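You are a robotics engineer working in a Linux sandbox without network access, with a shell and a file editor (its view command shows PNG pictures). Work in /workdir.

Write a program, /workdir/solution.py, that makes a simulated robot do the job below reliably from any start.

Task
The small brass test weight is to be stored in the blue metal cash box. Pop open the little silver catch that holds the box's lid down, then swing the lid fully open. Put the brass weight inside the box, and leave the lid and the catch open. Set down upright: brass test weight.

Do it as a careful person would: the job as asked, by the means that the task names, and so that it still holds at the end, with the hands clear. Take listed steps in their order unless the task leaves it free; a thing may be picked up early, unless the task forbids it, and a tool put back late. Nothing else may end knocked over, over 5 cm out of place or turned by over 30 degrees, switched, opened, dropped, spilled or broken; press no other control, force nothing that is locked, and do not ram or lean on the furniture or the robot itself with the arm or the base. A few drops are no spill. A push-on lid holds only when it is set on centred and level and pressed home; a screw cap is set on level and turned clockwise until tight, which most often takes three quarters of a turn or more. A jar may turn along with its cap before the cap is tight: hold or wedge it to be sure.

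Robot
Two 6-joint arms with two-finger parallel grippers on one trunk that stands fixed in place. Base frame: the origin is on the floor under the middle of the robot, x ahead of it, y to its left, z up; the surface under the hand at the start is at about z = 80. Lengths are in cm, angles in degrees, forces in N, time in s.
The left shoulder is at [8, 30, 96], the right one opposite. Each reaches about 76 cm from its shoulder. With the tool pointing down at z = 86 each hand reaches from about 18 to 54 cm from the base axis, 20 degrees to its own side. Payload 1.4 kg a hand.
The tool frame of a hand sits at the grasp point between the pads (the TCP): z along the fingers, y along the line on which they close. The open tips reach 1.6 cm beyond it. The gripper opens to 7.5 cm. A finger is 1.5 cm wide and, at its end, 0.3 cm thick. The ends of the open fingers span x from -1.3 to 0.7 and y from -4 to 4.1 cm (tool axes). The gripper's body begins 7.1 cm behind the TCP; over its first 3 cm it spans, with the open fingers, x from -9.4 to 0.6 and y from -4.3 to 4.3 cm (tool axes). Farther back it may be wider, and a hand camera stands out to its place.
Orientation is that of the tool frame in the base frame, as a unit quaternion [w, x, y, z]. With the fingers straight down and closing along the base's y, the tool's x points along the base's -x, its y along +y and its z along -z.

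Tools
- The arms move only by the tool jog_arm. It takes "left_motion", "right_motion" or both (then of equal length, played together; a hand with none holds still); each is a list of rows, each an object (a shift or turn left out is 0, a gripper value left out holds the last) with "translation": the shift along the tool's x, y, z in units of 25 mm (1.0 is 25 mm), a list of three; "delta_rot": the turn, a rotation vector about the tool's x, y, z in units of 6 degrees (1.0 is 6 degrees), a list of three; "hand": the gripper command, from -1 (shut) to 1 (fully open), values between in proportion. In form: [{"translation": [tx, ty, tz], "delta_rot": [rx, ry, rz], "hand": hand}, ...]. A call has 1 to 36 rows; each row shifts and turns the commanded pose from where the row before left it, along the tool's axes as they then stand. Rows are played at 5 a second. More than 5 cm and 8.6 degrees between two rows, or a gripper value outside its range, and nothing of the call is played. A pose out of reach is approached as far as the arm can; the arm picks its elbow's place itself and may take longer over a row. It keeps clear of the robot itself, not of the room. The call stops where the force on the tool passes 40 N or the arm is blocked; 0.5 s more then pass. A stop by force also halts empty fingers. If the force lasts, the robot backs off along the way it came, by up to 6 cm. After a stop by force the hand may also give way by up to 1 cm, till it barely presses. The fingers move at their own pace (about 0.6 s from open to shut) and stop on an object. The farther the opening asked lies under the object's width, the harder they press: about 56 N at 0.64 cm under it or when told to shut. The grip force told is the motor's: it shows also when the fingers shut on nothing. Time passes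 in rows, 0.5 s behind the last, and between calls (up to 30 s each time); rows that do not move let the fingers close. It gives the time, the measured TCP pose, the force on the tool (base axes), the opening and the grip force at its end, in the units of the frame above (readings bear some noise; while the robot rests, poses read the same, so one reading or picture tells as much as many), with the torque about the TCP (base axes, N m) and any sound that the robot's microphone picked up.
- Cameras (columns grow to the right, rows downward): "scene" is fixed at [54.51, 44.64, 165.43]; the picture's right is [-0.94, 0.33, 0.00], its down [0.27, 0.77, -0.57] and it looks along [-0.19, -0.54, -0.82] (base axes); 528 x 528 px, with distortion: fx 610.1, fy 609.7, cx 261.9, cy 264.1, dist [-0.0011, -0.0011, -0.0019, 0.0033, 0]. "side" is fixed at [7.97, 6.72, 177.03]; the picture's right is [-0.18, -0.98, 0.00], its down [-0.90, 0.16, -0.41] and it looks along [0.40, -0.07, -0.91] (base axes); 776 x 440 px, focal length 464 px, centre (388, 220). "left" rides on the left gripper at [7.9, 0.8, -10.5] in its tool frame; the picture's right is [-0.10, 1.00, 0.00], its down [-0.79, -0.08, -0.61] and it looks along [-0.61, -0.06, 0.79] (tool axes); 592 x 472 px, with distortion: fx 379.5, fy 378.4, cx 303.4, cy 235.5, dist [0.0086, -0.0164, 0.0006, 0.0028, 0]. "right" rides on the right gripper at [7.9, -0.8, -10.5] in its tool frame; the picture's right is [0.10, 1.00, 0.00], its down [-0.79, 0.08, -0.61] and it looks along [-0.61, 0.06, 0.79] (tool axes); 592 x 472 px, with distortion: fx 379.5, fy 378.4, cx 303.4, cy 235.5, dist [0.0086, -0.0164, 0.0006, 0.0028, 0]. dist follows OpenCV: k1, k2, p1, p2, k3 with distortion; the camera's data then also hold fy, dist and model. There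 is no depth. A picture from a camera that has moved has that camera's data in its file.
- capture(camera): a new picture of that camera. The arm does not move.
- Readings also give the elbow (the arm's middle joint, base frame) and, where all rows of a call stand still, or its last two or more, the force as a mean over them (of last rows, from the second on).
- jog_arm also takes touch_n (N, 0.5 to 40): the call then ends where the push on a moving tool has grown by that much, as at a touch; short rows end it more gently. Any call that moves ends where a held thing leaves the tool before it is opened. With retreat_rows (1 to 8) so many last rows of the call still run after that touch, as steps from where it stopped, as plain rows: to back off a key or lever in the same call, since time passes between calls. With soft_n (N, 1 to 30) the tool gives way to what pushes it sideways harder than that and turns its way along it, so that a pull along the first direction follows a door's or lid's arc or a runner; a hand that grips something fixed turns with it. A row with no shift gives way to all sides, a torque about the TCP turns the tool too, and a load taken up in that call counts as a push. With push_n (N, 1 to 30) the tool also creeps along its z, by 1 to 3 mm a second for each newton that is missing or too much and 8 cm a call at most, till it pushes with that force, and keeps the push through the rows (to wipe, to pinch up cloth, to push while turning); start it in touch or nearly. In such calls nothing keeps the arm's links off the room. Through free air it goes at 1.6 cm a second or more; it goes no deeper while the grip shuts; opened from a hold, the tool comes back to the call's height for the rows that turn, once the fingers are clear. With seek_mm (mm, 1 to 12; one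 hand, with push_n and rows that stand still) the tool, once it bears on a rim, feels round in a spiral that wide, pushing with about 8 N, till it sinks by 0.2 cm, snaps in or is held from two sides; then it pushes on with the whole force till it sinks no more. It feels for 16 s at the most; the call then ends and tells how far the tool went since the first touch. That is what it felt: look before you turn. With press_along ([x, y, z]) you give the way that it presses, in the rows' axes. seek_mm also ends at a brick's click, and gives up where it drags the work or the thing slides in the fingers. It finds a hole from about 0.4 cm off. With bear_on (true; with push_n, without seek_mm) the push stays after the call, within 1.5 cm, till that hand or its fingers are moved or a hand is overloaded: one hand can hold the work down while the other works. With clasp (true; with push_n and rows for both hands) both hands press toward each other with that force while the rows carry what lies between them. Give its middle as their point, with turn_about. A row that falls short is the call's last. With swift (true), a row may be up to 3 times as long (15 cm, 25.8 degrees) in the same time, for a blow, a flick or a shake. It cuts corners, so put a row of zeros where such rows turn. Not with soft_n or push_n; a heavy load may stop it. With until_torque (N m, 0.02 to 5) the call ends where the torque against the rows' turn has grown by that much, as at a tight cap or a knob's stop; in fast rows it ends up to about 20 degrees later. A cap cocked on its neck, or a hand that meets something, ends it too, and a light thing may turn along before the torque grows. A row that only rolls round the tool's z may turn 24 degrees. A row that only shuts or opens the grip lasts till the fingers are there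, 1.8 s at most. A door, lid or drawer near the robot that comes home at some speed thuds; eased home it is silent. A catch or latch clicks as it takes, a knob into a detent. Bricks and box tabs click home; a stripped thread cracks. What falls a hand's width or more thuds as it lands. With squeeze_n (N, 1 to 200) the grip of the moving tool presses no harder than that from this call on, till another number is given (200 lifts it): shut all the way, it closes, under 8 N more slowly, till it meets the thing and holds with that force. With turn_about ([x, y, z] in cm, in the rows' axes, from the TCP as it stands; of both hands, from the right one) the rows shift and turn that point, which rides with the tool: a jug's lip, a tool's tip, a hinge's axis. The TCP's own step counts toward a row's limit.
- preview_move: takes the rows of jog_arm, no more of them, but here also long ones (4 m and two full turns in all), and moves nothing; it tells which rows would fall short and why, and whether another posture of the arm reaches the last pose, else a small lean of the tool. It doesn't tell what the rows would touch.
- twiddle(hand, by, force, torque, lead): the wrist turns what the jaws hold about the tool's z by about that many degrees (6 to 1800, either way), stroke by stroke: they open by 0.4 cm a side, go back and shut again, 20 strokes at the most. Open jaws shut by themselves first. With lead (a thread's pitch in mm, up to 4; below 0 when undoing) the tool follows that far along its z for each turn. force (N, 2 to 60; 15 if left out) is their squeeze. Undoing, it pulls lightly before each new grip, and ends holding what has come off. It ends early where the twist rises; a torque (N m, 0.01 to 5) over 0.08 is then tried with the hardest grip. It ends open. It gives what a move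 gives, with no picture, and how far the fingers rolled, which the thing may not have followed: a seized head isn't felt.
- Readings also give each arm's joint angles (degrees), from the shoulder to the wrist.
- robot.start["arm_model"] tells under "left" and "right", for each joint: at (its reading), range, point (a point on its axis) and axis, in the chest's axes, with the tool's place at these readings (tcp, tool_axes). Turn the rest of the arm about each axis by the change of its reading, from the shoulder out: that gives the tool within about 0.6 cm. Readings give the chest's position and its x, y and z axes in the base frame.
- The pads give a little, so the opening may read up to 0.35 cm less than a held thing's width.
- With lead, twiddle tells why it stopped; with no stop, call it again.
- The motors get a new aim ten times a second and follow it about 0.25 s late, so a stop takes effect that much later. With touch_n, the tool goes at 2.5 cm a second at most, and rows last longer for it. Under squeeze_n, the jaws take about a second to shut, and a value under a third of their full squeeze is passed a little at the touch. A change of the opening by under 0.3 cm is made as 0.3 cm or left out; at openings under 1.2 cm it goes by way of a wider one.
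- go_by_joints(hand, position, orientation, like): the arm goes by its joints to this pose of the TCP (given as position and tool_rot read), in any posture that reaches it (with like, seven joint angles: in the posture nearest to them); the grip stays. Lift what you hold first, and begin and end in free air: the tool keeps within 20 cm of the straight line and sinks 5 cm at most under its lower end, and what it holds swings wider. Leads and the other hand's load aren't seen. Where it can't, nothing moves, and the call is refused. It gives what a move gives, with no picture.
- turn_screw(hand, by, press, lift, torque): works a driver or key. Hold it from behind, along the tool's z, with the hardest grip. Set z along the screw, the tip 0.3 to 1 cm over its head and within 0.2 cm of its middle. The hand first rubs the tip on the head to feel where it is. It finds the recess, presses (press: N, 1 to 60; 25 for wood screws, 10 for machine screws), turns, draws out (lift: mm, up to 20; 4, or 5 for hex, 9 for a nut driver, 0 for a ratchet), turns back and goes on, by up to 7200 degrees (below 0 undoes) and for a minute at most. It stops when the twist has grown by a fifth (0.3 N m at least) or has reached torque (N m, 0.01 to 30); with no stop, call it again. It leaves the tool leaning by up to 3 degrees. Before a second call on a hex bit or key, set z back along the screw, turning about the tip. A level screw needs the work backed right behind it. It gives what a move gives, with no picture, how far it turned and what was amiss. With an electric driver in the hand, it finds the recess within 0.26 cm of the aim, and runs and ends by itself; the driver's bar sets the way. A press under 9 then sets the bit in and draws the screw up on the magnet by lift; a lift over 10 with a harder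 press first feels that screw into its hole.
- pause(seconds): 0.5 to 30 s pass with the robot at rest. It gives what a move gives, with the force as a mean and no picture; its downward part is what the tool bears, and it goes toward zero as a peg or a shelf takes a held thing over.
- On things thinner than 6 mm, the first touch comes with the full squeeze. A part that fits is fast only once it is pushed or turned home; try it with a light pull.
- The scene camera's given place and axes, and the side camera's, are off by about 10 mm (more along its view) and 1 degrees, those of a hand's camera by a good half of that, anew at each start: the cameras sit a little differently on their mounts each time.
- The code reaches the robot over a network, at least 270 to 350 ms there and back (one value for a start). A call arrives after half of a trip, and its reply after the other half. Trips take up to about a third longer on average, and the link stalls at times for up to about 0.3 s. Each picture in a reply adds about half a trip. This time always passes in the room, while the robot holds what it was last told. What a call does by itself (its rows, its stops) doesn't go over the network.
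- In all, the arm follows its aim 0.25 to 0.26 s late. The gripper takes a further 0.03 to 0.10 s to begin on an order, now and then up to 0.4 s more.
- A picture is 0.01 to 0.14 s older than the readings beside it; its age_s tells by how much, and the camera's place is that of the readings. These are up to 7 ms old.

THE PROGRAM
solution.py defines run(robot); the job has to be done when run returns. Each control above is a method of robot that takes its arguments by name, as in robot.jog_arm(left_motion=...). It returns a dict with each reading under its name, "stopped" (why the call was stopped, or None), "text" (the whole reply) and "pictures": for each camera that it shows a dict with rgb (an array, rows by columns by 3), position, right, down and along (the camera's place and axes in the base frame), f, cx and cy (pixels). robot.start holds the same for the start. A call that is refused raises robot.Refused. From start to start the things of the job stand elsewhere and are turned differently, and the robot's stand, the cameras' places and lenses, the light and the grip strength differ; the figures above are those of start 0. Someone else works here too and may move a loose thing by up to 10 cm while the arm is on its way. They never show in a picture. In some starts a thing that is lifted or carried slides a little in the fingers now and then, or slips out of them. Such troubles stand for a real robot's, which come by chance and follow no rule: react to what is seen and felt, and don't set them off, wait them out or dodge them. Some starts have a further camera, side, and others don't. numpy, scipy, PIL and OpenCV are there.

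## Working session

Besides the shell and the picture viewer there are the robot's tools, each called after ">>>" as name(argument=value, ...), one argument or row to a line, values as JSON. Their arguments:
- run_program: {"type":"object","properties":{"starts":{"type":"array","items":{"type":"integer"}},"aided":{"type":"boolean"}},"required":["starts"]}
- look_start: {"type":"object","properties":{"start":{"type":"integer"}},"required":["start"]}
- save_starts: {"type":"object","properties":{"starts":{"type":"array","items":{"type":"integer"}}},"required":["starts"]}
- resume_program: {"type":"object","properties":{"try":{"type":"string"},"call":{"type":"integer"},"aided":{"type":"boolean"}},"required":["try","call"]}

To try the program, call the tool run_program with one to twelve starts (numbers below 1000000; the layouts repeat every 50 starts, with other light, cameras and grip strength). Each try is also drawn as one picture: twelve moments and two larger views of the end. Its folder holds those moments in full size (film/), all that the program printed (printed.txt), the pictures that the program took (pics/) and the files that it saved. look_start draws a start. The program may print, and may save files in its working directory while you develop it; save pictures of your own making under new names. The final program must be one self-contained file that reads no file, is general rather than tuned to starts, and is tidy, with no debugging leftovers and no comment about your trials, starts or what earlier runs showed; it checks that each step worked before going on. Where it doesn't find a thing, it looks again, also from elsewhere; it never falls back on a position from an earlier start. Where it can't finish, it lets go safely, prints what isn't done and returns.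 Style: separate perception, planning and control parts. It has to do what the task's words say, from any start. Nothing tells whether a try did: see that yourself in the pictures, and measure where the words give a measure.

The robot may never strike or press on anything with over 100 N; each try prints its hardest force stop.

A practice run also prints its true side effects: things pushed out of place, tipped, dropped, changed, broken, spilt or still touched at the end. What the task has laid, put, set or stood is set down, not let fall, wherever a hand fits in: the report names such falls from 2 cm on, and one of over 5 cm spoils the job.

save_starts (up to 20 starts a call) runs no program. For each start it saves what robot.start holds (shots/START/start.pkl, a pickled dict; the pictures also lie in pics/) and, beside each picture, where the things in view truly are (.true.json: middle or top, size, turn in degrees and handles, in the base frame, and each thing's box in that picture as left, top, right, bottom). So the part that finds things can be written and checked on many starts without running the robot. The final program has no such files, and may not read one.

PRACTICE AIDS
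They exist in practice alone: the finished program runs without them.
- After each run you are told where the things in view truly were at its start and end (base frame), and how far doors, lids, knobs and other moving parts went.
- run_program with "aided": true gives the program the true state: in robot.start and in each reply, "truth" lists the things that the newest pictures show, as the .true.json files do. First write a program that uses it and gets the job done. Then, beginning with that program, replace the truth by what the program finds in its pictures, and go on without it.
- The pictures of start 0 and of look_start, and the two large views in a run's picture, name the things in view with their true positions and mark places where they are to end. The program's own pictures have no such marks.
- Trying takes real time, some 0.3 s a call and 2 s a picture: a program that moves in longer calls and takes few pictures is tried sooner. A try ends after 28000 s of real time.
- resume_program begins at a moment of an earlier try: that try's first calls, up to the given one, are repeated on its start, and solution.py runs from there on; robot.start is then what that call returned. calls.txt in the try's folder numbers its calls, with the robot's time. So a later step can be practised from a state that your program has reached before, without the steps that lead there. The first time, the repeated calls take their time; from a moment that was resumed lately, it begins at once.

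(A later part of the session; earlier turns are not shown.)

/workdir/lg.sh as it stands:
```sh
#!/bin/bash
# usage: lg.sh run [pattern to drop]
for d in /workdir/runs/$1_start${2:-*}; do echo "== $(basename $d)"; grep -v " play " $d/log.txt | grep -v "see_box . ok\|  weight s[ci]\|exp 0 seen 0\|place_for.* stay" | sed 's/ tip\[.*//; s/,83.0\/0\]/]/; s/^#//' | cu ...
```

>>> run_program(
  starts=[1,3,5,6,8,10,11,12,13,15,17,19],
  aided=true,
)

```text
start 1: the program ran to its end; ended at 274 s after 149 calls; force stops 0; side effects: none; picture: runs/015_start1/film.png
truly, at the start (base frame, cm): float box catch middle [49.6, -10.5, 85.5], turned to 0.0 degrees (shut 0.0, open 80.0); float box lid middle [54.2, -3.0, 87.9], turned to -0.0 degrees (shut 0.0, open 105.0); brass test weight middle [49.0, 27.2, 83.0], turned -154.0 degrees; scale power switch middle [68.8, 35.8, 85.8], turned to -9.0 degrees (shut 9.0, open -9.0); print key middle [66.5, 43.0, 85.8], slid to -0.0 (shut 0.0, open 0.4); label printer middle [69.6, 27.1, 83.6], turned -90.0 degrees; float box middle [54.1, -2.7, 83.7], turned -28.0 degrees; onion key middle [66.5, 49.4, 85.8], slid to -0.0 (shut 0.0, open 0.4); tare key middle [70.9, 44.0, 85.8], slid to -0.0 (shut 0.0, open 0.4); label roll lid middle [74.5, 27.1, 87.6], turned to -0.0 degrees (shut 0.0, open 105.0); lime key middle [66.5, 54.0, 85.8], slid to -0.0 (shut 0.0, open 0.4); chilli key middle [70.9, 49.4, 85.8], slid to -0.0 (shut 0.0, open 0.4); avocado key middle [66.5, 58.6, 85.8], slid to -0.0 (shut 0.0, open 0.4); cucumber key middle [70.9, 54.0, 85.8], slid to -0.0 (shut 0.0, open 0.4); bruised tomato middle [75.5, 9.8, 83.0], turned -90.0 degrees; tomato key middle [70.9, 58.6, 85.8], slid to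 -0.0 (shut 0.0, open 0.4)
truly, at the end (base frame, cm): float box catch middle [49.2, -10.3, 84.7], turned to 80.0 degrees (shut 0.0, open 80.0); float box lid middle [59.1, 6.2, 95.8], turned to 105.0 degrees (shut 0.0, open 105.0); brass test weight middle [49.8, -0.2, 83.3], turned -115.0 degrees; float box top [54.1, -2.7, 80.3], turned -28.0 degrees; print key middle [66.5, 43.0, 85.8], slid to -0.0 (shut 0.0, open 0.4); onion key middle [66.5, 49.4, 85.8], slid to -0.0 (shut 0.0, open 0.4); lime key middle [66.5, 54.0, 85.8], slid to -0.0 (shut 0.0, open 0.4); scale power switch middle [68.8, 35.8, 85.8], turned to -9.0 degrees (shut 9.0, open -9.0); avocado key middle [66.5, 58.6, 85.8], slid to -0.0 (shut 0.0, open 0.4)
truly, parts that move: float box catch turns from 0 (shut) to 80 (open) degrees: 0 at the start, 0 to 80 on the way, 80 at the end; float box lid turns from 0 (shut) to 105 (open) degrees: -0 at the start, -0 to 105 on the way, 105 at the end; scale power switch turns from 9 (shut) to -9 (open) degrees: -9 at the start, -9 to -9 on the way, -9 at the end; print key slides from 0 (shut) to 4 (open) mm: -0 at the start, -0 to -0 on the way, -0 at the end; onion key slides from 0 (shut) to 4 (open) mm: -0 at the start, -0 to -0 on the way, -0 at the end; tare key slides from 0 (shut) to 4 (open) mm: -0 at the start, -0 to -0 on the way, -0 at the end; label roll lid turns from 0 (shut) to 105 (open) degrees: -0 at the start, -0 to -0 on the way, -0 at the end; lime key slides from 0 (shut) to 4 (open) mm: -0 at the start, -0 to -0 on the way, -0 at the end

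start 3: the program ran to its end; ended at 339 s after 186 calls; force stops 0; side effects: none; picture: runs/015_start3/film.png
truly, at the start (base frame, cm): float box catch middle [37.0, -4.3, 85.5], turned to 0.0 degrees (shut 0.0, open 80.0); float box lid middle [45.8, -3.8, 87.9], turned to -0.0 degrees (shut 0.0, open 105.0); brass test weight middle [55.2, 31.6, 83.0], turned -143.0 degrees; float box middle [46.0, -3.6, 83.7], turned -84.0 degrees; print key middle [71.5, 38.0, 85.8], slid to -0.0 (shut 0.0, open 0.4); scale power switch middle [73.8, 30.8, 85.8], turned to -9.0 degrees (shut 9.0, open -9.0); onion key middle [71.5, 44.4, 85.8], slid to -0.0 (shut 0.0, open 0.4); label printer middle [74.6, 22.1, 83.6], turned -90.0 degrees; lime key middle [71.5, 49.0, 85.8], slid to -0.0 (shut 0.0, open 0.4); tare key middle [75.9, 39.0, 85.8], slid to -0.0 (shut 0.0, open 0.4); chilli key middle [75.9, 44.4, 85.8], slid to -0.0 (shut 0.0, open 0.4); avocado key middle [71.5, 53.6, 85.8], slid to -0.0 (shut 0.0, open 0.4); label roll lid middle [79.5, 22.1, 87.6], turned to -0.0 degrees (shut 0.0, open 105.0); cucumber key middle [75.9, 49.0, 85.8], slid to -0.0 (shut 0.0, open 0.4); tomato key middle [75.9, 53.6, 85.8], slid to -0.0 (shut 0.0, open 0.4)
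truly, at the end (base frame, cm): float box catch middle [38.3, -2.3, 84.7], turned to 80.0 degrees (shut 0.0, open 80.0); float box lid middle [57.5, -2.3, 95.8], turned to 105.0 degrees (shut 0.0, open 105.0); brass test weight middle [44.5, -3.2, 83.3], turned -168.0 degrees; float box top [47.3, -2.6, 80.3], turned -88.0 degrees
truly, parts that move: float box catch turns from 0 (shut) to 80 (open) degrees: 0 at the start, 0 to 80 on the way, 80 at the end; float box lid turns from 0 (shut) to 105 (open) degrees: -0 at the start, -0 to 105 on the way, 105 at the end; print key slides from 0 (shut) to 4 (open) mm: -0 at the start, -0 to -0 on the way, -0 at the end; scale power switch turns from 9 (shut) to -9 (open) degrees: -9 at the start, -9 to -9 on the way, -9 at the end; onion key slides from 0 (shut) to 4 (open) mm: -0 at the start, -0 to -0 on the way, -0 at the end; lime key slides from 0 (shut) to 4 (open) mm: -0 at the start, -0 to -0 on the way, -0 at the end; tare key slides from 0 (shut) to 4 (open) mm: -0 at the start, -0 to -0 on the way, -0 at the end; chilli key slides from 0 (shut) to 4 (open) mm: -0 at the start, -0 to -0 on the way, -0 at the end

start 5: the program ran to its end; ended at 232 s after 127 calls; force stops 0; side effects: none; picture: runs/015_start5/film.png
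truly, at the start (base frame, cm): float box catch middle [64.3, 4.8, 85.5], turned to 0.0 degrees (shut 0.0, open 80.0); float box lid middle [61.1, -3.3, 87.9], turned to -0.0 degrees (shut 0.0, open 105.0); brass test weight middle [65.7, 11.3, 83.0], turned -88.0 degrees; float box middle [61.2, -3.6, 83.7], turned 161.0 degrees
truly, at the end (base frame, cm): float box catch middle [64.4, 4.7, 84.7], turned to 80.0 degrees (shut 0.0, open 80.0); float box lid middle [57.6, -13.2, 95.8], turned to 105.0 degrees (shut 0.0, open 105.0); brass test weight middle [57.5, -3.1, 83.3], turned -76.0 degrees
truly, parts that move: float box catch turns from 0 (shut) to 80 (open) degrees: 0 at the start, 0 to 80 on the way, 80 at the end; float box lid turns from 0 (shut) to 105 (open) degrees: -0 at the start, -0 to 105 on the way, 105 at the end; scale power switch turns from 9 (shut) to -9 (open) degrees: -9 at the start, -9 to -9 on the way, -9 at the end; print key slides from 0 (shut) to 4 (open) mm: -0 at the start, -0 to -0 on the way, -0 at the end; label roll lid turns from 0 (shut) to 105 (open) degrees: -0 at the start, -0 to -0 on the way, -0 at the end; tare key slides from 0 (shut) to 4 (open) mm: -0 at the start, -0 to -0 on the way, -0 at the end; onion key slides from 0 (shut) to 4 (open) mm: -0 at the start, -0 to -0 on the way, -0 at the end; chilli key slides from 0 (shut) to 4 (open) mm: -0 at the start, -0 to -0 on the way, -0 at the end

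start 6: the program ran to its end; ended at 263 s after 145 calls; force stops 0; side effects: none; picture: runs/015_start6/film.png
truly, at the start (base frame, cm): float box catch middle [54.7, -5.6, 85.5], turned to 0.0 degrees (shut 0.0, open 80.0); float box lid middle [61.5, 0.0, 87.9], turned to -0.0 degrees (shut 0.0, open 105.0); brass test weight middle [56.3, 22.5, 83.0], turned 11.0 degrees; float box middle [61.5, 0.3, 83.7], turned -48.0 degrees; print key middle [76.5, 38.0, 85.8], slid to -0.0 (shut 0.0, open 0.4); scale power switch middle [78.8, 30.8, 85.8], turned to -9.0 degrees (shut 9.0, open -9.0); onion key middle [76.5, 44.4, 85.8], slid to -0.0 (shut 0.0, open 0.4); label printer middle [79.6, 22.1, 83.6], turned -90.0 degrees; lime key middle [76.5, 49.0, 85.8], slid to -0.0 (shut 0.0, open 0.4); tare key middle [80.9, 39.0, 85.8], slid to -0.0 (shut 0.0, open 0.4); chilli key middle [80.9, 44.4, 85.8], slid to -0.0 (shut 0.0, open 0.4); avocado key middle [76.5, 53.6, 85.8], slid to -0.0 (shut 0.0, open 0.4)
truly, at the end (base frame, cm): float box catch middle [55.1, -5.1, 84.7], turned to 80.0 degrees (shut 0.0, open 80.0); float box lid middle [69.7, 7.4, 95.8], turned to 105.0 degrees (shut 0.0, open 105.0); brass test weight middle [58.1, 5.2, 83.3], turned 34.0 degrees; float box top [62.2, 0.6, 80.3], turned -47.0 degrees
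truly, parts that move: float box catch turns from 0 (shut) to 80 (open) degrees: 0 at the start, 0 to 80 on the way, 80 at the end; float box lid turns from 0 (shut) to 105 (open) degrees: -0 at the start, -0 to 105 on the way, 105 at the end; print key slides from 0 (shut) to 4 (open) mm: -0 at the start, -0 to -0 on the way, -0 at the end; scale power switch turns from 9 (shut) to -9 (open) degrees: -9 at the start, -9 to -9 on the way, -9 at the end; onion key slides from 0 (shut) to 4 (open) mm: -0 at the start, -0 to -0 on the way, -0 at the end; lime key slides from 0 (shut) to 4 (open) mm: -0 at the start, -0 to -0 on the way, -0 at the end; tare key slides from 0 (shut) to 4 (open) mm: -0 at the start, -0 to -0 on the way, -0 at the end; chilli key slides from 0 (shut) to 4 (open) mm: -0 at the start, -0 to -0 on the way, -0 at the end

start 8: the program ran to its end; ended at 243 s after 133 calls; force stops 0; side effects: none; picture: runs/015_start8/film.png
truly, at the start (base frame, cm): float box catch middle [62.1, -25.2, 85.5], turned to 0.0 degrees (shut 0.0, open 80.0); float box lid middle [55.1, -19.9, 87.9], turned to -0.0 degrees (shut 0.0, open 105.0); brass test weight middle [37.9, 5.9, 83.0], turned 79.0 degrees; float box middle [54.8, -19.9, 83.7], turned 56.0 degrees; label printer middle [69.6, 17.1, 83.6], turned -90.0 degrees; label roll lid middle [74.5, 17.1, 87.6], turned to -0.0 degrees (shut 0.0, open 105.0); price scale middle [79.8, 37.0, 96.7], turned -90.0 degrees
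truly, at the end (base frame, cm): float box catch middle [61.1, -25.2, 84.7], turned to 80.0 degrees (shut 0.0, open 80.0); float box lid middle [45.6, -13.9, 95.8], turned to 105.0 degrees (shut 0.0, open 105.0); brass test weight middle [52.4, -22.1, 83.3], turned 101.0 degrees; float box top [54.0, -19.7, 80.3], turned 57.0 degrees; float box middle [54.0, -19.7, 83.7], turned 57.0 degrees; onion key middle [66.5, 39.4, 85.8], slid to -0.0 (shut 0.0, open 0.4); lime key middle [66.5, 44.0, 85.8], slid to -0.0 (shut 0.0, open 0.4); avocado key middle [66.5, 48.6, 85.8], slid to -0.0 (shut 0.0, open 0.4)
truly, parts that move: float box catch turns from 0 (shut) to 80 (open) degrees: 0 at the start, 0 to 80 on the way, 80 at the end; float box lid turns from 0 (shut) to 105 (open) degrees: -0 at the start, -0 to 105 on the way, 105 at the end; label roll lid turns from 0 (shut) to 105 (open) degrees: -0 at the start, -0 to -0 on the way, -0 at the end; print key slides from 0 (shut) to 4 (open) mm: -0 at the start, -0 to -0 on the way, -0 at the end; onion key slides from 0 (shut) to 4 (open) mm: -0 at the start, -0 to -0 on the way, -0 at the end; scale power switch turns from 9 (shut) to -9 (open) degrees: -9 at the start, -9 to -9 on the way, -9 at the end; lime key slides from 0 (shut) to 4 (open) mm: -0 at the start, -0 to -0 on the way, -0 at the end; tare key slides from 0 (shut) to 4 (open) mm: -0 at the start, -0 to -0 on the way, -0 at the end

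start 10: the program ran to its end; ended at 690 s after 323 calls; force stops 0; side effects: cash box was pushed out of place; picture: runs/015_start10/film.png
truly, at the start (base frame, cm): float box catch middle [67.5, -19.5, 85.5], turned to 0.0 degrees (shut 0.0, open 80.0); float box lid middle [58.9, -17.9, 87.9], turned to -0.0 degrees (shut 0.0, open 105.0); brass test weight middle [43.7, 28.1, 83.0], turned 168.0 degrees; float box middle [58.6, -18.1, 83.7], turned 83.0 degrees; print key middle [71.5, 38.0, 85.8], slid to -0.0 (shut 0.0, open 0.4); scale power switch middle [73.8, 30.8, 85.8], turned to -9.0 degrees (shut 9.0, open -9.0); onion key middle [71.5, 44.4, 85.8], slid to -0.0 (shut 0.0, open 0.4); label printer middle [74.6, 22.1, 83.6], turned -90.0 degrees; lime key middle [71.5, 49.0, 85.8], slid to -0.0 (shut 0.0, open 0.4); tare key middle [75.9, 39.0, 85.8], slid to -0.0 (shut 0.0, open 0.4); chilli key middle [75.9, 44.4, 85.8], slid to -0.0 (shut 0.0, open 0.4); avocado key middle [71.5, 53.6, 85.8], slid to -0.0 (shut 0.0, open 0.4); label roll lid middle [79.5, 22.1, 87.6], turned to -0.0 degrees (shut 0.0, open 105.0); cucumber key middle [75.9, 49.0, 85.8], slid to -0.0 (shut 0.0, open 0.4)
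truly, at the end (base frame, cm): float box catch middle [60.7, -19.4, 84.7], turned to 80.0 degrees (shut 0.0, open 80.0); float box lid middle [42.2, -14.2, 95.8], turned to 105.0 degrees (shut 0.0, open 105.0); brass test weight middle [50.4, -23.1, 83.3], turned 33.0 degrees; float box top [52.1, -16.7, 80.3], turned 77.0 degrees; float box middle [52.1, -16.7, 83.7], turned 77.0 degrees
truly, parts that move: float box catch turns from 0 (shut) to 80 (open) degrees: 0 at the start, 0 to 80 on the way, 80 at the end; float box lid turns from 0 (shut) to 105 (open) degrees: -0 at the start, -0 to 105 on the way, 105 at the end; print key slides from 0 (shut) to 4 (open) mm: -0 at the start, -0 to -0 on the way, -0 at the end; scale power switch turns from 9 (shut) to -9 (open) degrees: -9 at the start, -9 to -9 on the way, -9 at the end; onion key slides from 0 (shut) to 4 (open) mm: -0 at the start, -0 to -0 on the way, -0 at the end; lime key slides from 0 (shut) to 4 (open) mm: -0 at the start, -0 to -0 on the way, -0 at the end; tare key slides from 0 (shut) to 4 (open) mm: -0 at the start, -0 to -0 on the way, -0 at the end; chilli key slides from 0 (shut) to 4 (open) mm: -0 at the start, -0 to -0 on the way, -0 at the end

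start 11: the program ran to its end; ended at 258 s after 137 calls; force stops 0; side effects: none; picture: runs/015_start11/film.png
truly, at the start (base frame, cm): float box catch middle [55.4, 0.3, 85.5], turned to 0.0 degrees (shut 0.0, open 80.0); float box lid middle [58.4, -8.0, 87.9], turned to -0.0 degrees (shut 0.0, open 105.0); brass test weight middle [59.9, 8.8, 83.0], turned 131.0 degrees; float box middle [58.7, -8.1, 83.7], turned -157.0 degrees; print key middle [71.5, 38.0, 85.8], slid to -0.0 (shut 0.0, open 0.4); scale power switch middle [73.8, 30.8, 85.8], turned to -9.0 degrees (shut 9.0, open -9.0); label printer middle [74.6, 22.1, 83.6], turned -90.0 degrees; label roll lid middle [79.5, 22.1, 87.6], turned to -0.0 degrees (shut 0.0, open 105.0)
truly, at the end (base frame, cm): float box catch middle [56.1, -0.2, 84.7], turned to 80.0 degrees (shut 0.0, open 80.0); float box lid middle [62.7, -18.2, 95.8], turned to 105.0 degrees (shut 0.0, open 105.0); brass test weight middle [55.0, -9.7, 83.3], turned 100.0 degrees; float box top [58.9, -8.7, 80.3], turned -157.0 degrees
truly, parts that move: float box catch turns from 0 (shut) to 80 (open) degrees: 0 at the start, 0 to 80 on the way, 80 at the end; float box lid turns from 0 (shut) to 105 (open) degrees: -0 at the start, -0 to 105 on the way, 105 at the end; print key slides from 0 (shut) to 4 (open) mm: -0 at the start, -0 to -0 on the way, -0 at the end; scale power switch turns from 9 (shut) to -9 (open) degrees: -9 at the start, -9 to -9 on the way, -9 at the end; label roll lid turns from 0 (shut) to 105 (open) degrees: -0 at the start, -0 to -0 on the way, -0 at the end; dial scale needle turns from -45 (shut) to 390 (open) degrees: 0.2 at the start, 0.2 to 0.2 on the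 way, 0.2 at the end; dial scale plate slides from -2 (shut) to 21 (open) mm: 0 at the start, 0 to 0 on the way, 0 at the end; zero key slides from 0 (shut) to 4 (open) mm: -0 at the start, -0 to -0 on the way, -0 at the end

start 12: the program ran to its end; ended at 650 s after 322 calls; force stops 0; side effects: none; picture: runs/015_start12/film.png
truly, at the start (base frame, cm): float box catch middle [63.5, -8.1, 85.5], turned to 0.0 degrees (shut 0.0, open 80.0); float box lid middle [54.9, -6.4, 87.9], turned to -0.0 degrees (shut 0.0, open 105.0); brass test weight middle [47.3, 18.2, 83.0], turned -50.0 degrees; float box middle [54.6, -6.6, 83.7], turned 82.0 degrees; print key middle [81.5, 38.0, 85.8], slid to -0.0 (shut 0.0, open 0.4); scale power switch middle [83.8, 30.8, 85.8], turned to -9.0 degrees (shut 9.0, open -9.0); onion key middle [81.5, 44.4, 85.8], slid to -0.0 (shut 0.0, open 0.4)
truly, at the end (base frame, cm): float box catch middle [57.7, -10.1, 84.7], turned to 80.0 degrees (shut 0.0, open 80.0); float box lid middle [42.0, 0.8, 95.8], turned to 105.0 degrees (shut 0.0, open 105.0); brass test weight middle [49.4, -7.4, 83.3], turned -6.0 degrees; float box top [50.5, -4.7, 80.3], turned 58.0 degrees
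truly, parts that move: float box catch turns from 0 (shut) to 80 (open) degrees: 0 at the start, 0 to 80 on the way, 80 at the end; float box lid turns from 0 (shut) to 105 (open) degrees: -0 at the start, -0 to 105 on the way, 105 at the end; print key slides from 0 (shut) to 4 (open) mm: -0 at the start, -0 to -0 on the way, -0 at the end; scale power switch turns from 9 (shut) to -9 (open) degrees: -9 at the start, -9 to -9 on the way, -9 at the end; onion key slides from 0 (shut) to 4 (open) mm: -0 at the start, -0 to -0 on the way, -0 at the end; label roll lid turns from 0 (shut) to 105 (open) degrees: -0 at the start, -0 to -0 on the way, -0 at the end; dial scale needle turns from -45 (shut) to 390 (open) degrees: 0.2 at the start, 0.2 to 0.2 on the way, 0.2 at the end; dial scale plate slides from -2 (shut) to 21 (open) mm: 0 at the start, 0 to 0 on the way, 0 at the end

start 13: the program ran to its end; ended at 268 s after 145 calls; force stops 0; side effects: none; picture: runs/015_start13/film.png
truly, at the start (base frame, cm): float box catch middle [46.4, -4.8, 85.5], turned to 0.0 degrees (shut 0.0, open 80.0); float box lid middle [45.1, 3.9, 87.9], turned to -0.0 degrees (shut 0.0, open 105.0); brass test weight middle [49.5, 38.3, 83.0], turned -173.0 degrees; float box middle [44.9, 4.1, 83.7], turned 11.0 degrees; scale power switch middle [73.8, 35.8, 85.8], turned to -9.0 degrees (shut 9.0, open -9.0); label printer middle [74.6, 27.1, 83.6], turned -90.0 degrees; lime key middle [71.5, 54.0, 85.8], slid to -0.0 (shut 0.0, open 0.4); label roll lid middle [79.5, 27.1, 87.6], turned to -0.0 degrees (shut 0.0, open 105.0); cucumber key middle [75.9, 54.0, 85.8], slid to -0.0 (shut 0.0, open 0.4)
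truly, at the end (base frame, cm): float box catch middle [49.1, -4.1, 84.7], turned to 80.0 degrees (shut 0.0, open 80.0); float box lid middle [44.2, 14.4, 95.8], turned to 105.0 degrees (shut 0.0, open 105.0); brass test weight middle [43.4, 3.8, 83.3], turned 144.0 degrees; float box top [47.1, 4.7, 80.3], turned 18.0 degrees
truly, parts that move: float box catch turns from 0 (shut) to 80 (open) degrees: 0 at the start, 0 to 80 on the way, 80 at the end; float box lid turns from 0 (shut) to 105 (open) degrees: -0 at the start, -0 to 105 on the way, 105 at the end; scale power switch turns from 9 (shut) to -9 (open) degrees: -9 at the start, -9 to -9 on the way, -9 at the end; lime key slides from 0 (shut) to 4 (open) mm: -0 at the start, -0 to -0 on the way, -0 at the end; label roll lid turns from 0 (shut) to 105 (open) degrees: -0 at the start, -0 to -0 on the way, -0 at the end; cucumber key slides from 0 (shut) to 4 (open) mm: -0 at the start, -0 to -0 on the way, -0 at the end; print key slides from 0 (shut) to 4 (open) mm: -0 at the start, -0 to -0 on the way, -0 at the end; avocado key slides from 0 (shut) to 4 (open) mm: -0 at the start, -0 to -0 on the way, -0 at the end

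start 15: the program ran to its end; ended at 274 s after 147 calls; force stops 0; side effects: none; picture: runs/015_start15/film.png
truly, at the start (base frame, cm): float box catch middle [43.8, -12.6, 85.5], turned to 0.0 degrees (shut 0.0, open 80.0); float box lid middle [51.7, -8.8, 87.9], turned to -0.0 degrees (shut 0.0, open 105.0); brass test weight middle [52.8, 30.6, 83.0], turned -24.0 degrees; float box middle [51.8, -8.5, 83.7], turned -62.0 degrees; print key middle [71.5, 43.0, 85.8], slid to -0.0 (shut 0.0, open 0.4); scale power switch middle [73.8, 35.8, 85.8], turned to -9.0 degrees (shut 9.0, open -9.0); label printer middle [74.6, 27.1, 83.6], turned -90.0 degrees; onion key middle [71.5, 49.4, 85.8], slid to -0.0 (shut 0.0, open 0.4); tare key middle [75.9, 44.0, 85.8], slid to -0.0 (shut 0.0, open 0.4); lime key middle [71.5, 54.0, 85.8], slid to -0.0 (shut 0.0, open 0.4); label roll lid middle [79.5, 27.1, 87.6], turned to -0.0 degrees (shut 0.0, open 105.0); chilli key middle [75.9, 49.4, 85.8], slid to -0.0 (shut 0.0, open 0.4); avocado key middle [71.5, 58.6, 85.8], slid to -0.0 (shut 0.0, open 0.4); cucumber key middle [75.9, 54.0, 85.8], slid to -0.0 (shut 0.0, open 0.4)
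truly, at the end (base frame, cm): float box catch middle [44.0, -11.6, 84.7], turned to 80.0 degrees (shut 0.0, open 80.0); float box lid middle [61.5, -3.5, 95.8], turned to 105.0 degrees (shut 0.0, open 105.0); brass test weight middle [50.6, -4.4, 83.3], turned -156.0 degrees; float box top [52.3, -8.0, 80.3], turned -63.0 degrees
truly, parts that move: float box catch turns from 0 (shut) to 80 (open) degrees: 0 at the start, 0 to 80 on the way, 80 at the end; float box lid turns from 0 (shut) to 105 (open) degrees: -0 at the start, -0 to 105 on the way, 105 at the end; print key slides from 0 (shut) to 4 (open) mm: -0 at the start, -0 to -0 on the way, -0 at the end; scale power switch turns from 9 (shut) to -9 (open) degrees: -9 at the start, -9 to -9 on the way, -9 at the end; onion key slides from 0 (shut) to 4 (open) mm: -0 at the start, -0 to -0 on the way, -0 at the end; tare key slides from 0 (shut) to 4 (open) mm: -0 at the start, -0 to -0 on the way, -0 at the end; lime key slides from 0 (shut) to 4 (open) mm: -0 at the start, -0 to -0 on the way, -0 at the end; label roll lid turns from 0 (shut) to 105 (open) degrees: -0 at the start, -0 to -0 on the way, -0 at the end

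start 17: the program ran to its end; ended at 272 s after 146 calls; force stops 0; side effects: none; picture: runs/015_start17/film.png
truly, at the start (base frame, cm): float box catch middle [51.2, -7.5, 85.5], turned to 0.0 degrees (shut 0.0, open 80.0); float box lid middle [58.2, -12.7, 87.9], turned to -0.0 degrees (shut 0.0, open 105.0); brass test weight middle [51.9, 12.2, 83.0], turned -94.0 degrees; float box middle [58.5, -12.7, 83.7], turned -124.0 degrees; print key middle [76.5, 33.0, 85.8], slid to -0.0 (shut 0.0, open 0.4); onion key middle [76.5, 39.4, 85.8], slid to -0.0 (shut 0.0, open 0.4); scale power switch middle [78.8, 25.8, 85.8], turned to -9.0 degrees (shut 9.0, open -9.0); lime key middle [76.5, 44.0, 85.8], slid to -0.0 (shut 0.0, open 0.4); avocado key middle [76.5, 48.6, 85.8], slid to -0.0 (shut 0.0, open 0.4); tare key middle [80.9, 34.0, 85.8], slid to -0.0 (shut 0.0, open 0.4); label printer middle [79.6, 17.1, 83.6], turned -90.0 degrees; chilli key middle [80.9, 39.4, 85.8], slid to -0.0 (shut 0.0, open 0.4); cucumber key middle [80.9, 44.0, 85.8], slid to -0.0 (shut 0.0, open 0.4)
truly, at the end (base frame, cm): float box catch middle [53.0, -6.9, 84.7], turned to 80.0 degrees (shut 0.0, open 80.0); float box lid middle [67.8, -19.0, 95.8], turned to 105.0 degrees (shut 0.0, open 105.0); brass test weight middle [58.8, -17.5, 83.3], turned -84.0 degrees; float box top [59.8, -12.8, 80.3], turned -126.0 degrees
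truly, parts that move: float box catch turns from 0 (shut) to 80 (open) degrees: 0 at the start, 0 to 80 on the way, 80 at the end; float box lid turns from 0 (shut) to 105 (open) degrees: -0 at the start, -0 to 105 on the way, 105 at the end; print key slides from 0 (shut) to 4 (open) mm: -0 at the start, -0 to -0 on the way, -0 at the end; onion key slides from 0 (shut) to 4 (open) mm: -0 at the start, -0 to -0 on the way, -0 at the end; scale power switch turns from 9 (shut) to -9 (open) degrees: -9 at the start, -9 to -9 on the way, -9 at the end; lime key slides from 0 (shut) to 4 (open) mm: -0 at the start, -0 to -0 on the way, -0 at the end; avocado key slides from 0 (shut) to 4 (open) mm: -0 at the start, -0 to -0 on the way, -0 at the end; tare key slides from 0 (shut) to 4 (open) mm: -0 at the start, -0 to -0 on the way, -0 at the end

start 19: the program ran to its end; ended at 323 s after 154 calls; force stops 0; side effects: none; picture: runs/015_start19/film.png
truly, at the start (base frame, cm): float box catch middle [65.0, -3.7, 85.5], turned to 0.0 degrees (shut 0.0, open 80.0); float box lid middle [58.0, -9.0, 87.9], turned to -0.0 degrees (shut 0.0, open 105.0); brass test weight middle [44.0, 22.3, 83.0], turned -143.0 degrees; float box middle [58.0, -9.3, 83.7], turned 130.0 degrees; print key middle [71.5, 43.0, 85.8], slid to -0.0 (shut 0.0, open 0.4); scale power switch middle [73.8, 35.8, 85.8], turned to -9.0 degrees (shut 9.0, open -9.0); label printer middle [74.6, 27.1, 83.6], turned -90.0 degrees; onion key middle [71.5, 49.4, 85.8], slid to -0.0 (shut 0.0, open 0.4); tare key middle [75.9, 44.0, 85.8], slid to -0.0 (shut 0.0, open 0.4); label roll lid middle [79.5, 27.1, 87.6], turned to -0.0 degrees (shut 0.0, open 105.0); chilli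 key middle [75.9, 49.4, 85.8], slid to -0.0 (shut 0.0, open 0.4)
truly, at the end (base frame, cm): float box catch middle [61.5, -3.0, 84.7], turned to 79.6 degrees (shut 0.0, open 80.0); float box lid middle [51.3, -19.2, 95.8], turned to 105.0 degrees (shut 0.0, open 105.0); brass test weight middle [61.7, -13.9, 83.3], turned 167.0 degrees; float box top [56.5, -10.5, 80.3], turned 151.0 degrees
truly, parts that move: float box catch turns from 0 (shut) to 80 (open) degrees: 0 at the start, 0 to 79.6 on the way, 79.6 at the end; float box lid turns from 0 (shut) to 105 (open) degrees: -0 at the start, -0 to 105 on the way, 105 at the end; print key slides from 0 (shut) to 4 (open) mm: -0 at the start, -0 to -0 on the way, -0 at the end; scale power switch turns from 9 (shut) to -9 (open) degrees: -9 at the start, -9 to -9 on the way, -9 at the end; onion key slides from 0 (shut) to 4 (open) mm: -0 at the start, -0 to -0 on the way, -0 at the end; tare key slides from 0 (shut) to 4 (open) mm: -0 at the start, -0 to -0 on the way, -0 at the end; label roll lid turns from 0 (shut) to 105 (open) degrees: -0 at the start, -0 to -0 on the way, -0 at the end; chilli key slides from 0 (shut) to 4 (open) mm: -0 at the start, -0 to -0 on the way, -0 at the end
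```

```bash
cd /workdir; ./lg.sh 015 10; ./lg.sh 015 12; ./lg.sh 015 19; ./lg.sh 015 3
```

```text
== 015_start10
10 find_box True [ 57.35 -18.55  83.47] lid0.0 edge33.4 home[0.0,0] T[c0.0 l-0.0 b58.6,-18.1,83.0 w43.7,28.1]
12 place_for_catch ([-1.3, 3.8], -45) right
17 see_box r BAD s0.43 c0.31 d0.70 sur0.8 box[ 58.82 -18.39  83.14] lid0.0
30 PRINT A step failed: the right arm was stopped: stopped in row 7 (right hand): the held thing left the tool; the commanded pose is now the measured
34 find_box True [ 55.13 -20.36  60.02] lid0.0 edge33.4 home[4.4,23] T[c0.0 l-0.0 b54.8,-20.1,60.0 w43.7,28.1]
37 find_box True [ 55.14 -20.33  59.95] lid0.0 edge33.4 home[4.4,23] T[c0.0 l-0.0 b54.8,-20.1,60.0 w43.7,28.1]
44 see_box r BAD s0.56 c0.33 d0.39 sur2.4 box[ 55.35 -20.04  59.83] lid0.0
67 read_catch exp 45 seen 38 (0.0) asp1.0 -> 46 T[c42.8 l-0.0 b54.9,-20.1,60.0 w43.7,28.1]
67 push_catch right -1.4 40-40
97 read_catch exp 45 seen 50 (0.6) asp1.0 -> 50 T[c42.8 l-0.0 b54.9,-20.1,60.0 w43.7,28.1]
97 push_catch right -2.4 77-80
101 see_box r BAD s0.46 c0.32 d0.63 sur0.7 box[ 54.88 -20.49  59.65] lid0.0
112 read_catch exp 51 seen 40 (3.6) asp0.3 -> 40 T[c42.9 l-0.0 b54.6,-19.5,62.0 w43.7,28.1]
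112 push_catch right -2.1 80-80
112 PRINT A step failed: the catch does not follow. T[c42.9 l-0.0 b54.6,-19.5,62.0 w43.7,28.1]
116 find_box True [ 55.26 -19.43  62.  ] lid0.0 edge33.4 home[4.5,22] T[c42.9 l-0.0 b54.6,-19.5,62.0 w43.7,28.1]
119 find_box True [ 55.25 -19.41  61.9 ] lid0.0 edge33.4 home[4.5,22] T[c42.9 l-0.0 b54.6,-19.5,62.0 w43.7,28.1]
124 read_catch exp 40 seen 42 (1.3) asp1.0 -> 42 T[c42.9 l-0.0 b54.6,-19.5,62.0 w43.7,28.1]
128 PRINT A step failed: the box has moved. T[c42.9 l-0.0 b54.6,-19.5,62.0 w43.7,28.1]
132 find_box True [ 55.29 -19.42  62.  ] lid0.0 edge33.4 home[4.5,22] T[c42.9 l-0.0 b54.6,-19.5,62.0 w43.7,28.1]
135 find_box True [ 55.28 -19.4   61.94] lid0.0 edge33.4 home[4.5,22] T[c42.9 l-0.0 b54.6,-19.5,62.0 w43.7,28.1]
140 read_catch exp 42 seen 42 (1.3) asp1.0 -> 42 T[c42.9 l-0.0 b54.6,-19.5,62.0 w43.7,28.1]
166 read_catch exp 80 seen 80 (13.3) asp1.6 -> 80 T[c80.0 l-0.0 b54.6,-19.5,62.0 w43.7,28.1]
166 push_catch right -2.7 72-80
166 place_for_lid ([2.6, -0.7], 22) right
189 swing right w5.0 legs1 -0.4 T[c80.0 l-0.0 b53.9,-16.9,78.0 w43.7,28.1]
191 drag_box home[4.8,6] T[c80.0 l-0.0 b53.7,-17.2,78.0 w43.7,28.1]
217 swing right w5.0 legs1 -0.5 T[c80.0 l96.3 b52.2,-16.8,76.0 w43.7,28.1]
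234 swing right w0.0 legs1 -0.1 T[c80.0 l105.0 b52.1,-16.7,77.0 w43.7,28.1]
236 open_lid 105.0 home[6.3,7] T[c80.0 l105.0 b52.1,-16.7,77.0 w43.7,28.1]
236 drag_box home[6.3,7] T[c80.0 l105.0 b52.1,-16.7,77.0 w43.7,28.1]
242  weight left 0.97 [44.38 28.35 82.49] up1
244  weight left 0.94 [44.42 28.12 82.36] up1
253 pick_up l p24 -0.2 [43.55 28.44] w3.84 strain[ 0.   -2.07 -0.6   0.87  2.92 -0.05] T[c80.0 l105.0 b52.1,-16.7,77.0 w43.0,25.2,89.8/1]
254  load 0.96 shift[-0.53  0.04 -0.47] turn[-0.   -6.33  0.  ] T[c80.0 l105.0 b52.1,-16.7,77.0 w43.0,25.2,89.8/1]
257  load 0.96 shift[-0.61  0.01 -0.42] turn[-0.   -6.43  0.  ] T[c80.0 l105.0 b52.1,-16.7,77.0 w35.8,5.3,90.6/1]
275  weight left 0.99 [39.31  5.99 82.59] up1
275 put_down l p24 -0.1 [39.35  6.33] T[c80.0 l105.0 b52.1,-16.7,77.0 w38.6,6.3]
279  weight right 0.95 [38.37  5.96 82.53] up1
281  weight right 0.97 [38.2   6.14 82.66] up1
293 pick_up r p6 -0.6 [39.31  5.99] w3.84 strain[ 0.86 -1.99 -3.5   0.22  2.21  0.22] T[c80.0 l105.0 b52.1,-16.7,77.0 w37.2,6.4,90.1/1]
294  load 0.97 shift[-0.4   0.03 -0.12] turn[-0.    0.76 -0.  ] T[c80.0 l105.0 b52.1,-16.7,77.0 w37.2,6.4,90.1/1]
299  load 0.96 shift[-0.45  0.03 -0.06] turn[ 0.    1.42 -0.  ] T[c80.0 l105.0 b52.1,-16.7,77.0 w50.3,-22.6,94.0/9]
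322  weight right 0.86 [ 51.55 -22.59  82.54] up1
322 put_down r p6 -0.7 [ 51.1  -22.99] T[c80.0 l105.0 b52.1,-16.7,77.0 w50.4,-23.1,83.3/0]
323 PRINT the box is out of place T[c80.0 l105.0 b52.1,-16.7,77.0 w50.4,-23.1,83.3/0]
END calls 323 t689.9 cpu184 real1066 T[c80.0 l105.0 b52.1,-16.7,77.0 w50.4,-23.1,83.3/0]
== 015_start12
10 find_box True [55.28 -7.65 82.98] lid0.0 edge45.3 home[0.0,0] T[c0.0 l-0.0 b54.6,-6.6,82.0 w47.3,18.2]
12 place_for_catch ([-1.0, 1.7], -20) right
19 see_box r BAD s0.36 c0.32 d0.68 sur2.5 box[55.9  -7.16 82.87] lid0.0
35 swing right w5.0 legs1 -1.8 T[c0.0 l-0.0 b52.3,-7.9,69.0 w47.3,18.2]
37 drag_box home[2.7,14] T[c0.0 l-0.0 b52.3,-7.9,69.0 w47.3,18.2]
66 read_catch exp 45 seen 16 (11.6) asp1.8 -> 16 T[c16.5 l-0.0 b52.3,-7.9,69.0 w47.3,18.2]
66 push_catch right -1.4 40-40
88 read_catch exp 29 seen 32 (10.0) asp1.5 -> 32 T[c32.7 l-0.0 b52.3,-7.9,69.0 w47.3,18.2]
88 push_catch right -0.9 40-40
119 read_catch exp 45 seen 72 (2.5) asp1.0 -> 72 T[c80.0 l-0.0 b52.2,-8.1,69.0 w47.3,18.2]
119 push_catch right -2.7 80-80
142 read_catch exp 80 seen 78 (14.9) asp1.9 -> 78 T[c80.0 l-0.0 b52.3,-8.1,69.0 w47.3,18.2]
142 push_catch right -1.7 77-77
142 place_for_lid ([1.6, 1.4], -6) right
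159 swing right w0.8 legs1 -0.5 T[c80.0 l-0.0 b51.3,-5.8,59.0 w47.3,18.2]
161 drag_box home[1.3,23] T[c80.0 l-0.0 b51.3,-5.8,59.0 w47.3,18.2]
190 swing right w0.8 legs1 -0.3 T[c80.0 l105.0 b50.5,-4.7,58.0 w47.3,18.2]
192 open_lid 105.0 home[0.6,23] T[c80.0 l105.0 b50.5,-4.7,58.0 w47.3,18.2]
195  weight right 0.94 [54.78 21.62 82.64] up1
195 pick_up r p-42 -2.6 [47.88 17.66] w7.48 strain[0. 0. 0. 0. 0. 0.] T[c80.0 l105.0 b50.5,-4.7,58.0 w52.0,21.8]
201  weight left 0.98 [53.2  21.9  82.88] up1
203  weight left 0.98 [53.19 21.86 82.82] up1
215 pick_up l p30 -0.3 [54.78 21.62] w3.88 strain[-0.12 -1.65 -1.11 -0.38 -3.72 -0.11] T[c80.0 l105.0 b50.5,-4.7,58.0 w51.4,24.9,89.9/1]
216  load 0.98 shift[-0.18 -0.07  0.05] turn[-0.   -1.97  0.  ] T[c80.0 l105.0 b50.5,-4.7,58.0 w51.4,24.9,90.0/0]
219  load 0.97 shift[-0.23 -0.08  0.06] turn[ 0.   -1.63  0.  ] T[c80.0 l105.0 b50.5,-4.7,58.0 w49.2,25.1,90.2/0]
236  weight left 0.98 [51.58 22.05 82.84] up1
236 put_down l p30 -0.1 [51.28 21.9 ] T[c80.0 l105.0 b50.5,-4.7,58.0 w50.3,21.8]
240  weight right 0.55 [56.68 25.51 82.46] up1
240 PRINT A step failed: the weight is not where it was. T[c80.0 l105.0 b50.5,-4.7,58.0 w50.3,21.8]
244 find_box True [51.56 -4.85 58.65] lid105.0 edge45.3 home[0.6,23] T[c80.0 l105.0 b50.5,-4.7,58.0 w50.3,21.8]
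247 find_box True [51.55 -4.91 58.62] lid105.0 edge45.3 home[0.6,23] T[c80.0 l105.0 b50.5,-4.7,58.0 w50.3,21.8]
249 open_lid 105.0 home[0.6,23] T[c80.0 l105.0 b50.5,-4.7,58.0 w50.3,21.8]
252  weight right 0.78 [52.08 22.26 82.63] up1
254  weight right 0.82 [50.61 21.89 83.35] up1
261 PRINT A step failed: the right arm was stopped: stopped in row 4 (right hand): the held thing left the tool; the commanded pose is now the measure
265 find_box True [51.56 -4.9  58.69] lid105.0 edge45.3 home[0.6,23] T[c80.0 l105.0 b50.5,-4.7,58.0 w49.3,20.8]
268 find_box True [51.54 -4.92 58.63] lid105.0 edge45.3 home[0.6,23] T[c80.0 l105.0 b50.5,-4.7,58.0 w49.3,20.8]
270 open_lid 105.0 home[0.6,23] T[c80.0 l105.0 b50.5,-4.7,58.0 w49.3,20.8]
273  weight right 0.90 [50.47 20.83 82.84] up1
275  weight right 0.87 [50.22 20.9  83.46] up1
290 pick_up r p-57K -2.7 [50.13 20.48] w2.35 strain[ 0.08 -3.   -0.82 -5.    1.75 -0.19] T[c80.0 l105.0 b50.5,-4.7,58.0 w44.1,18.4,89.3/1]
291  load 0.74 shift[-0.38  0.1  -0.22] turn[ 0.   -0.71 -0.  ] T[c80.0 l105.0 b50.5,-4.7,58.0 w44.1,18.4,89.3/1]
298  load 0.84 shift[-0.38  0.03 -0.12] turn[-0.    1.21  0.  ] T[c80.0 l105.0 b50.5,-4.7,58.0 w46.3,-11.2,93.3/4]
316  weight right 0.63 [52.78 -4.04 81.66] up0
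318  weight right 0.89 [50.87 -7.62 82.14] up0
318 put_down r p-57K -2.9 [50.41 -7.74] T[c80.0 l105.0 b50.5,-4.7,58.0 w49.4,-7.4,83.3/0]
321  weight right 0.88 [50.65 -7.23 82.68] up1
321 pick_up r p72 -4.2 [53.61 -6.28] w7.51 strain[0. 0. 0. 0. 0. 0.] T[c80.0 l105.0 b50.5,-4.7,58.0 w49.4,-7.4,83.3/0]
322 PRINT The weight stands in the open box. T[c80.0 l105.0 b50.5,-4.7,58.0 w49.4,-7.4,83.3/0]
END calls 322 t650.0 cpu169 real1007 T[c80.0 l105.0 b50.5,-4.7,58.0 w49.4,-7.4,83.3/0]
== 015_start19
10 find_box True [ 57.2  -10.64 130.81] lid0.0 edge34.2 home[0.0,0] T[c0.0 l-0.0 b58.0,-9.3,130.0 w44.0,22.3]
12 place_for_catch ([0.7, 1.9], 20) left
31 swing left w0.8 legs1 -0.1 T[c0.0 l-0.0 b56.9,-10.5,150.0 w44.0,22.3]
33 drag_box home[1.9,-19] T[c0.0 l-0.0 b56.9,-10.5,150.0 w44.0,22.3]
60 read_catch exp 45 seen 32 (12.5) asp2.0 -> 32 T[c33.5 l-0.0 b56.8,-10.5,150.0 w44.0,22.3]
60 push_catch left -1.5 40-40
88 read_catch exp 80 seen 80 (10.3) asp2.0 -> 80 T[c79.5 l-0.0 b56.7,-10.6,150.0 w44.0,22.3]
88 push_catch left -4.4 61-80
109 swing left w0.8 legs1 -0.1 T[c79.6 l105.0 b56.5,-10.5,151.0 w44.0,22.3]
111 open_lid 105.0 home[2.5,-20] T[c79.6 l105.0 b56.5,-10.5,151.0 w44.0,22.3]
114  weight left 0.92 [35.44 16.71 82.63] up1
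114 pick_up l p-30 -0.9 [42.72 20.86] w7.5 strain[0. 0. 0. 0. 0. 0.] T[c79.6 l105.0 b56.5,-10.5,151.0 w38.5,16.6]
120  weight right 0.94 [38.14 17.1  82.99] up1
122  weight right 0.95 [38.18 16.91 83.25] up1
131 pick_up r p-30 -1.4 [35.44 16.71] w3.82 strain[ 0.06 -2.04 -1.63 -1.24  0.92  0.2 ] T[c79.6 l105.0 b56.5,-10.5,151.0 w35.5,15.1,90.0/0]
132  load 0.92 shift[-0.03 -0.02 -0.47] turn[-0.    0.51 -0.  ] T[c79.6 l105.0 b56.5,-10.5,151.0 w35.5,15.1,90.0/0]
136  load 0.94 shift[ 0.05 -0.   -0.53] turn[-0.   -0.77 -0.  ] T[c79.6 l105.0 b56.5,-10.5,151.0 w60.0,-13.0,93.3/11]
153  weight right 0.93 [ 61.59 -13.53  82.83] up1
153 put_down r p-30 -1.1 [ 60.96 -13.48] T[c79.6 l105.0 b56.5,-10.5,151.0 w61.7,-13.9,83.3/0]
154 PRINT The weight stands in the open box. T[c79.6 l105.0 b56.5,-10.5,151.0 w61.7,-13.9,83.3/0]
END calls 154 t322.6 cpu96 real549 T[c79.6 l105.0 b56.5,-10.5,151.0 w61.7,-13.9,83.3/0]
== 015_start3
10 find_box True [ 46.44  -3.2  -84.45] lid0.0 edge35.4 home[0.0,0] T[c0.0 l-0.0 b46.0,-3.6,-84.0 w55.2,31.6]
41 read_catch exp 48 seen 46 (14.9) asp2.0 -> 46 T[c46.9 l-0.0 b46.0,-3.7,-84.0 w55.2,31.6]
41 push_catch right -2.4 40-40
70 read_catch exp 80 seen 80 (12.5) asp2.0 -> 80 T[c80.0 l-0.0 b47.2,-2.6,-88.0 w55.2,31.6]
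70 push_catch right -1.4 80-80
101 swing right w0.0 legs2 -0.5 T[c80.0 l105.0 b47.3,-2.6,-88.0 w55.2,31.6]
124 swing right w0.0 legs1 -0.1 T[c80.0 l105.0 b47.3,-2.6,-88.0 w55.2,31.6]
147 swing right w0.0 legs1 -0.1 T[c80.0 l105.0 b47.3,-2.6,-88.0 w55.2,31.6]
149 open_lid 105.0 home[1.8,4] T[c80.0 l105.0 b47.3,-2.6,-88.0 w55.2,31.6]
155  weight left 0.94 [55.13 32.45 82.59] up1
157  weight left 0.95 [55.32 32.46 82.68] up1
166 pick_up l p-12 -0.7 [56.08 32.27] w3.81 strain[ 0.03 -2.29 -1.    0.03  0.08 -0.12] T[c80.0 l105.0 b47.3,-2.6,-88.0 w53.9,31.5,89.1/0]
167  load 0.97 shift[ 0.41 -0.01  0.36] turn[ 0.   -1.87 -0.  ] T[c80.0 l105.0 b47.3,-2.6,-88.0 w53.9,31.5,89.1/0]
171  load 0.93 shift[ 0.42 -0.04  0.75] turn[-0.   -4.53  0.  ] T[c80.0 l105.0 b47.3,-2.6,-88.0 w44.0,-3.2,92.6/8]
185  weight left 0.84 [44.74 -3.33 82.8 ] up1
185 put_down l p-12 -0.3 [44.61 -3.04] T[c80.0 l105.0 b47.3,-2.6,-88.0 w44.5,-3.2,83.3/0]
186 PRINT The weight stands in the open box. T[c80.0 l105.0 b47.3,-2.6,-88.0 w44.5,-3.2,83.3/0]
END calls 186 t338.9 cpu72 real533 T[c80.0 l105.0 b47.3,-2.6,-88.0 w44.5,-3.2,83.3/0]
```

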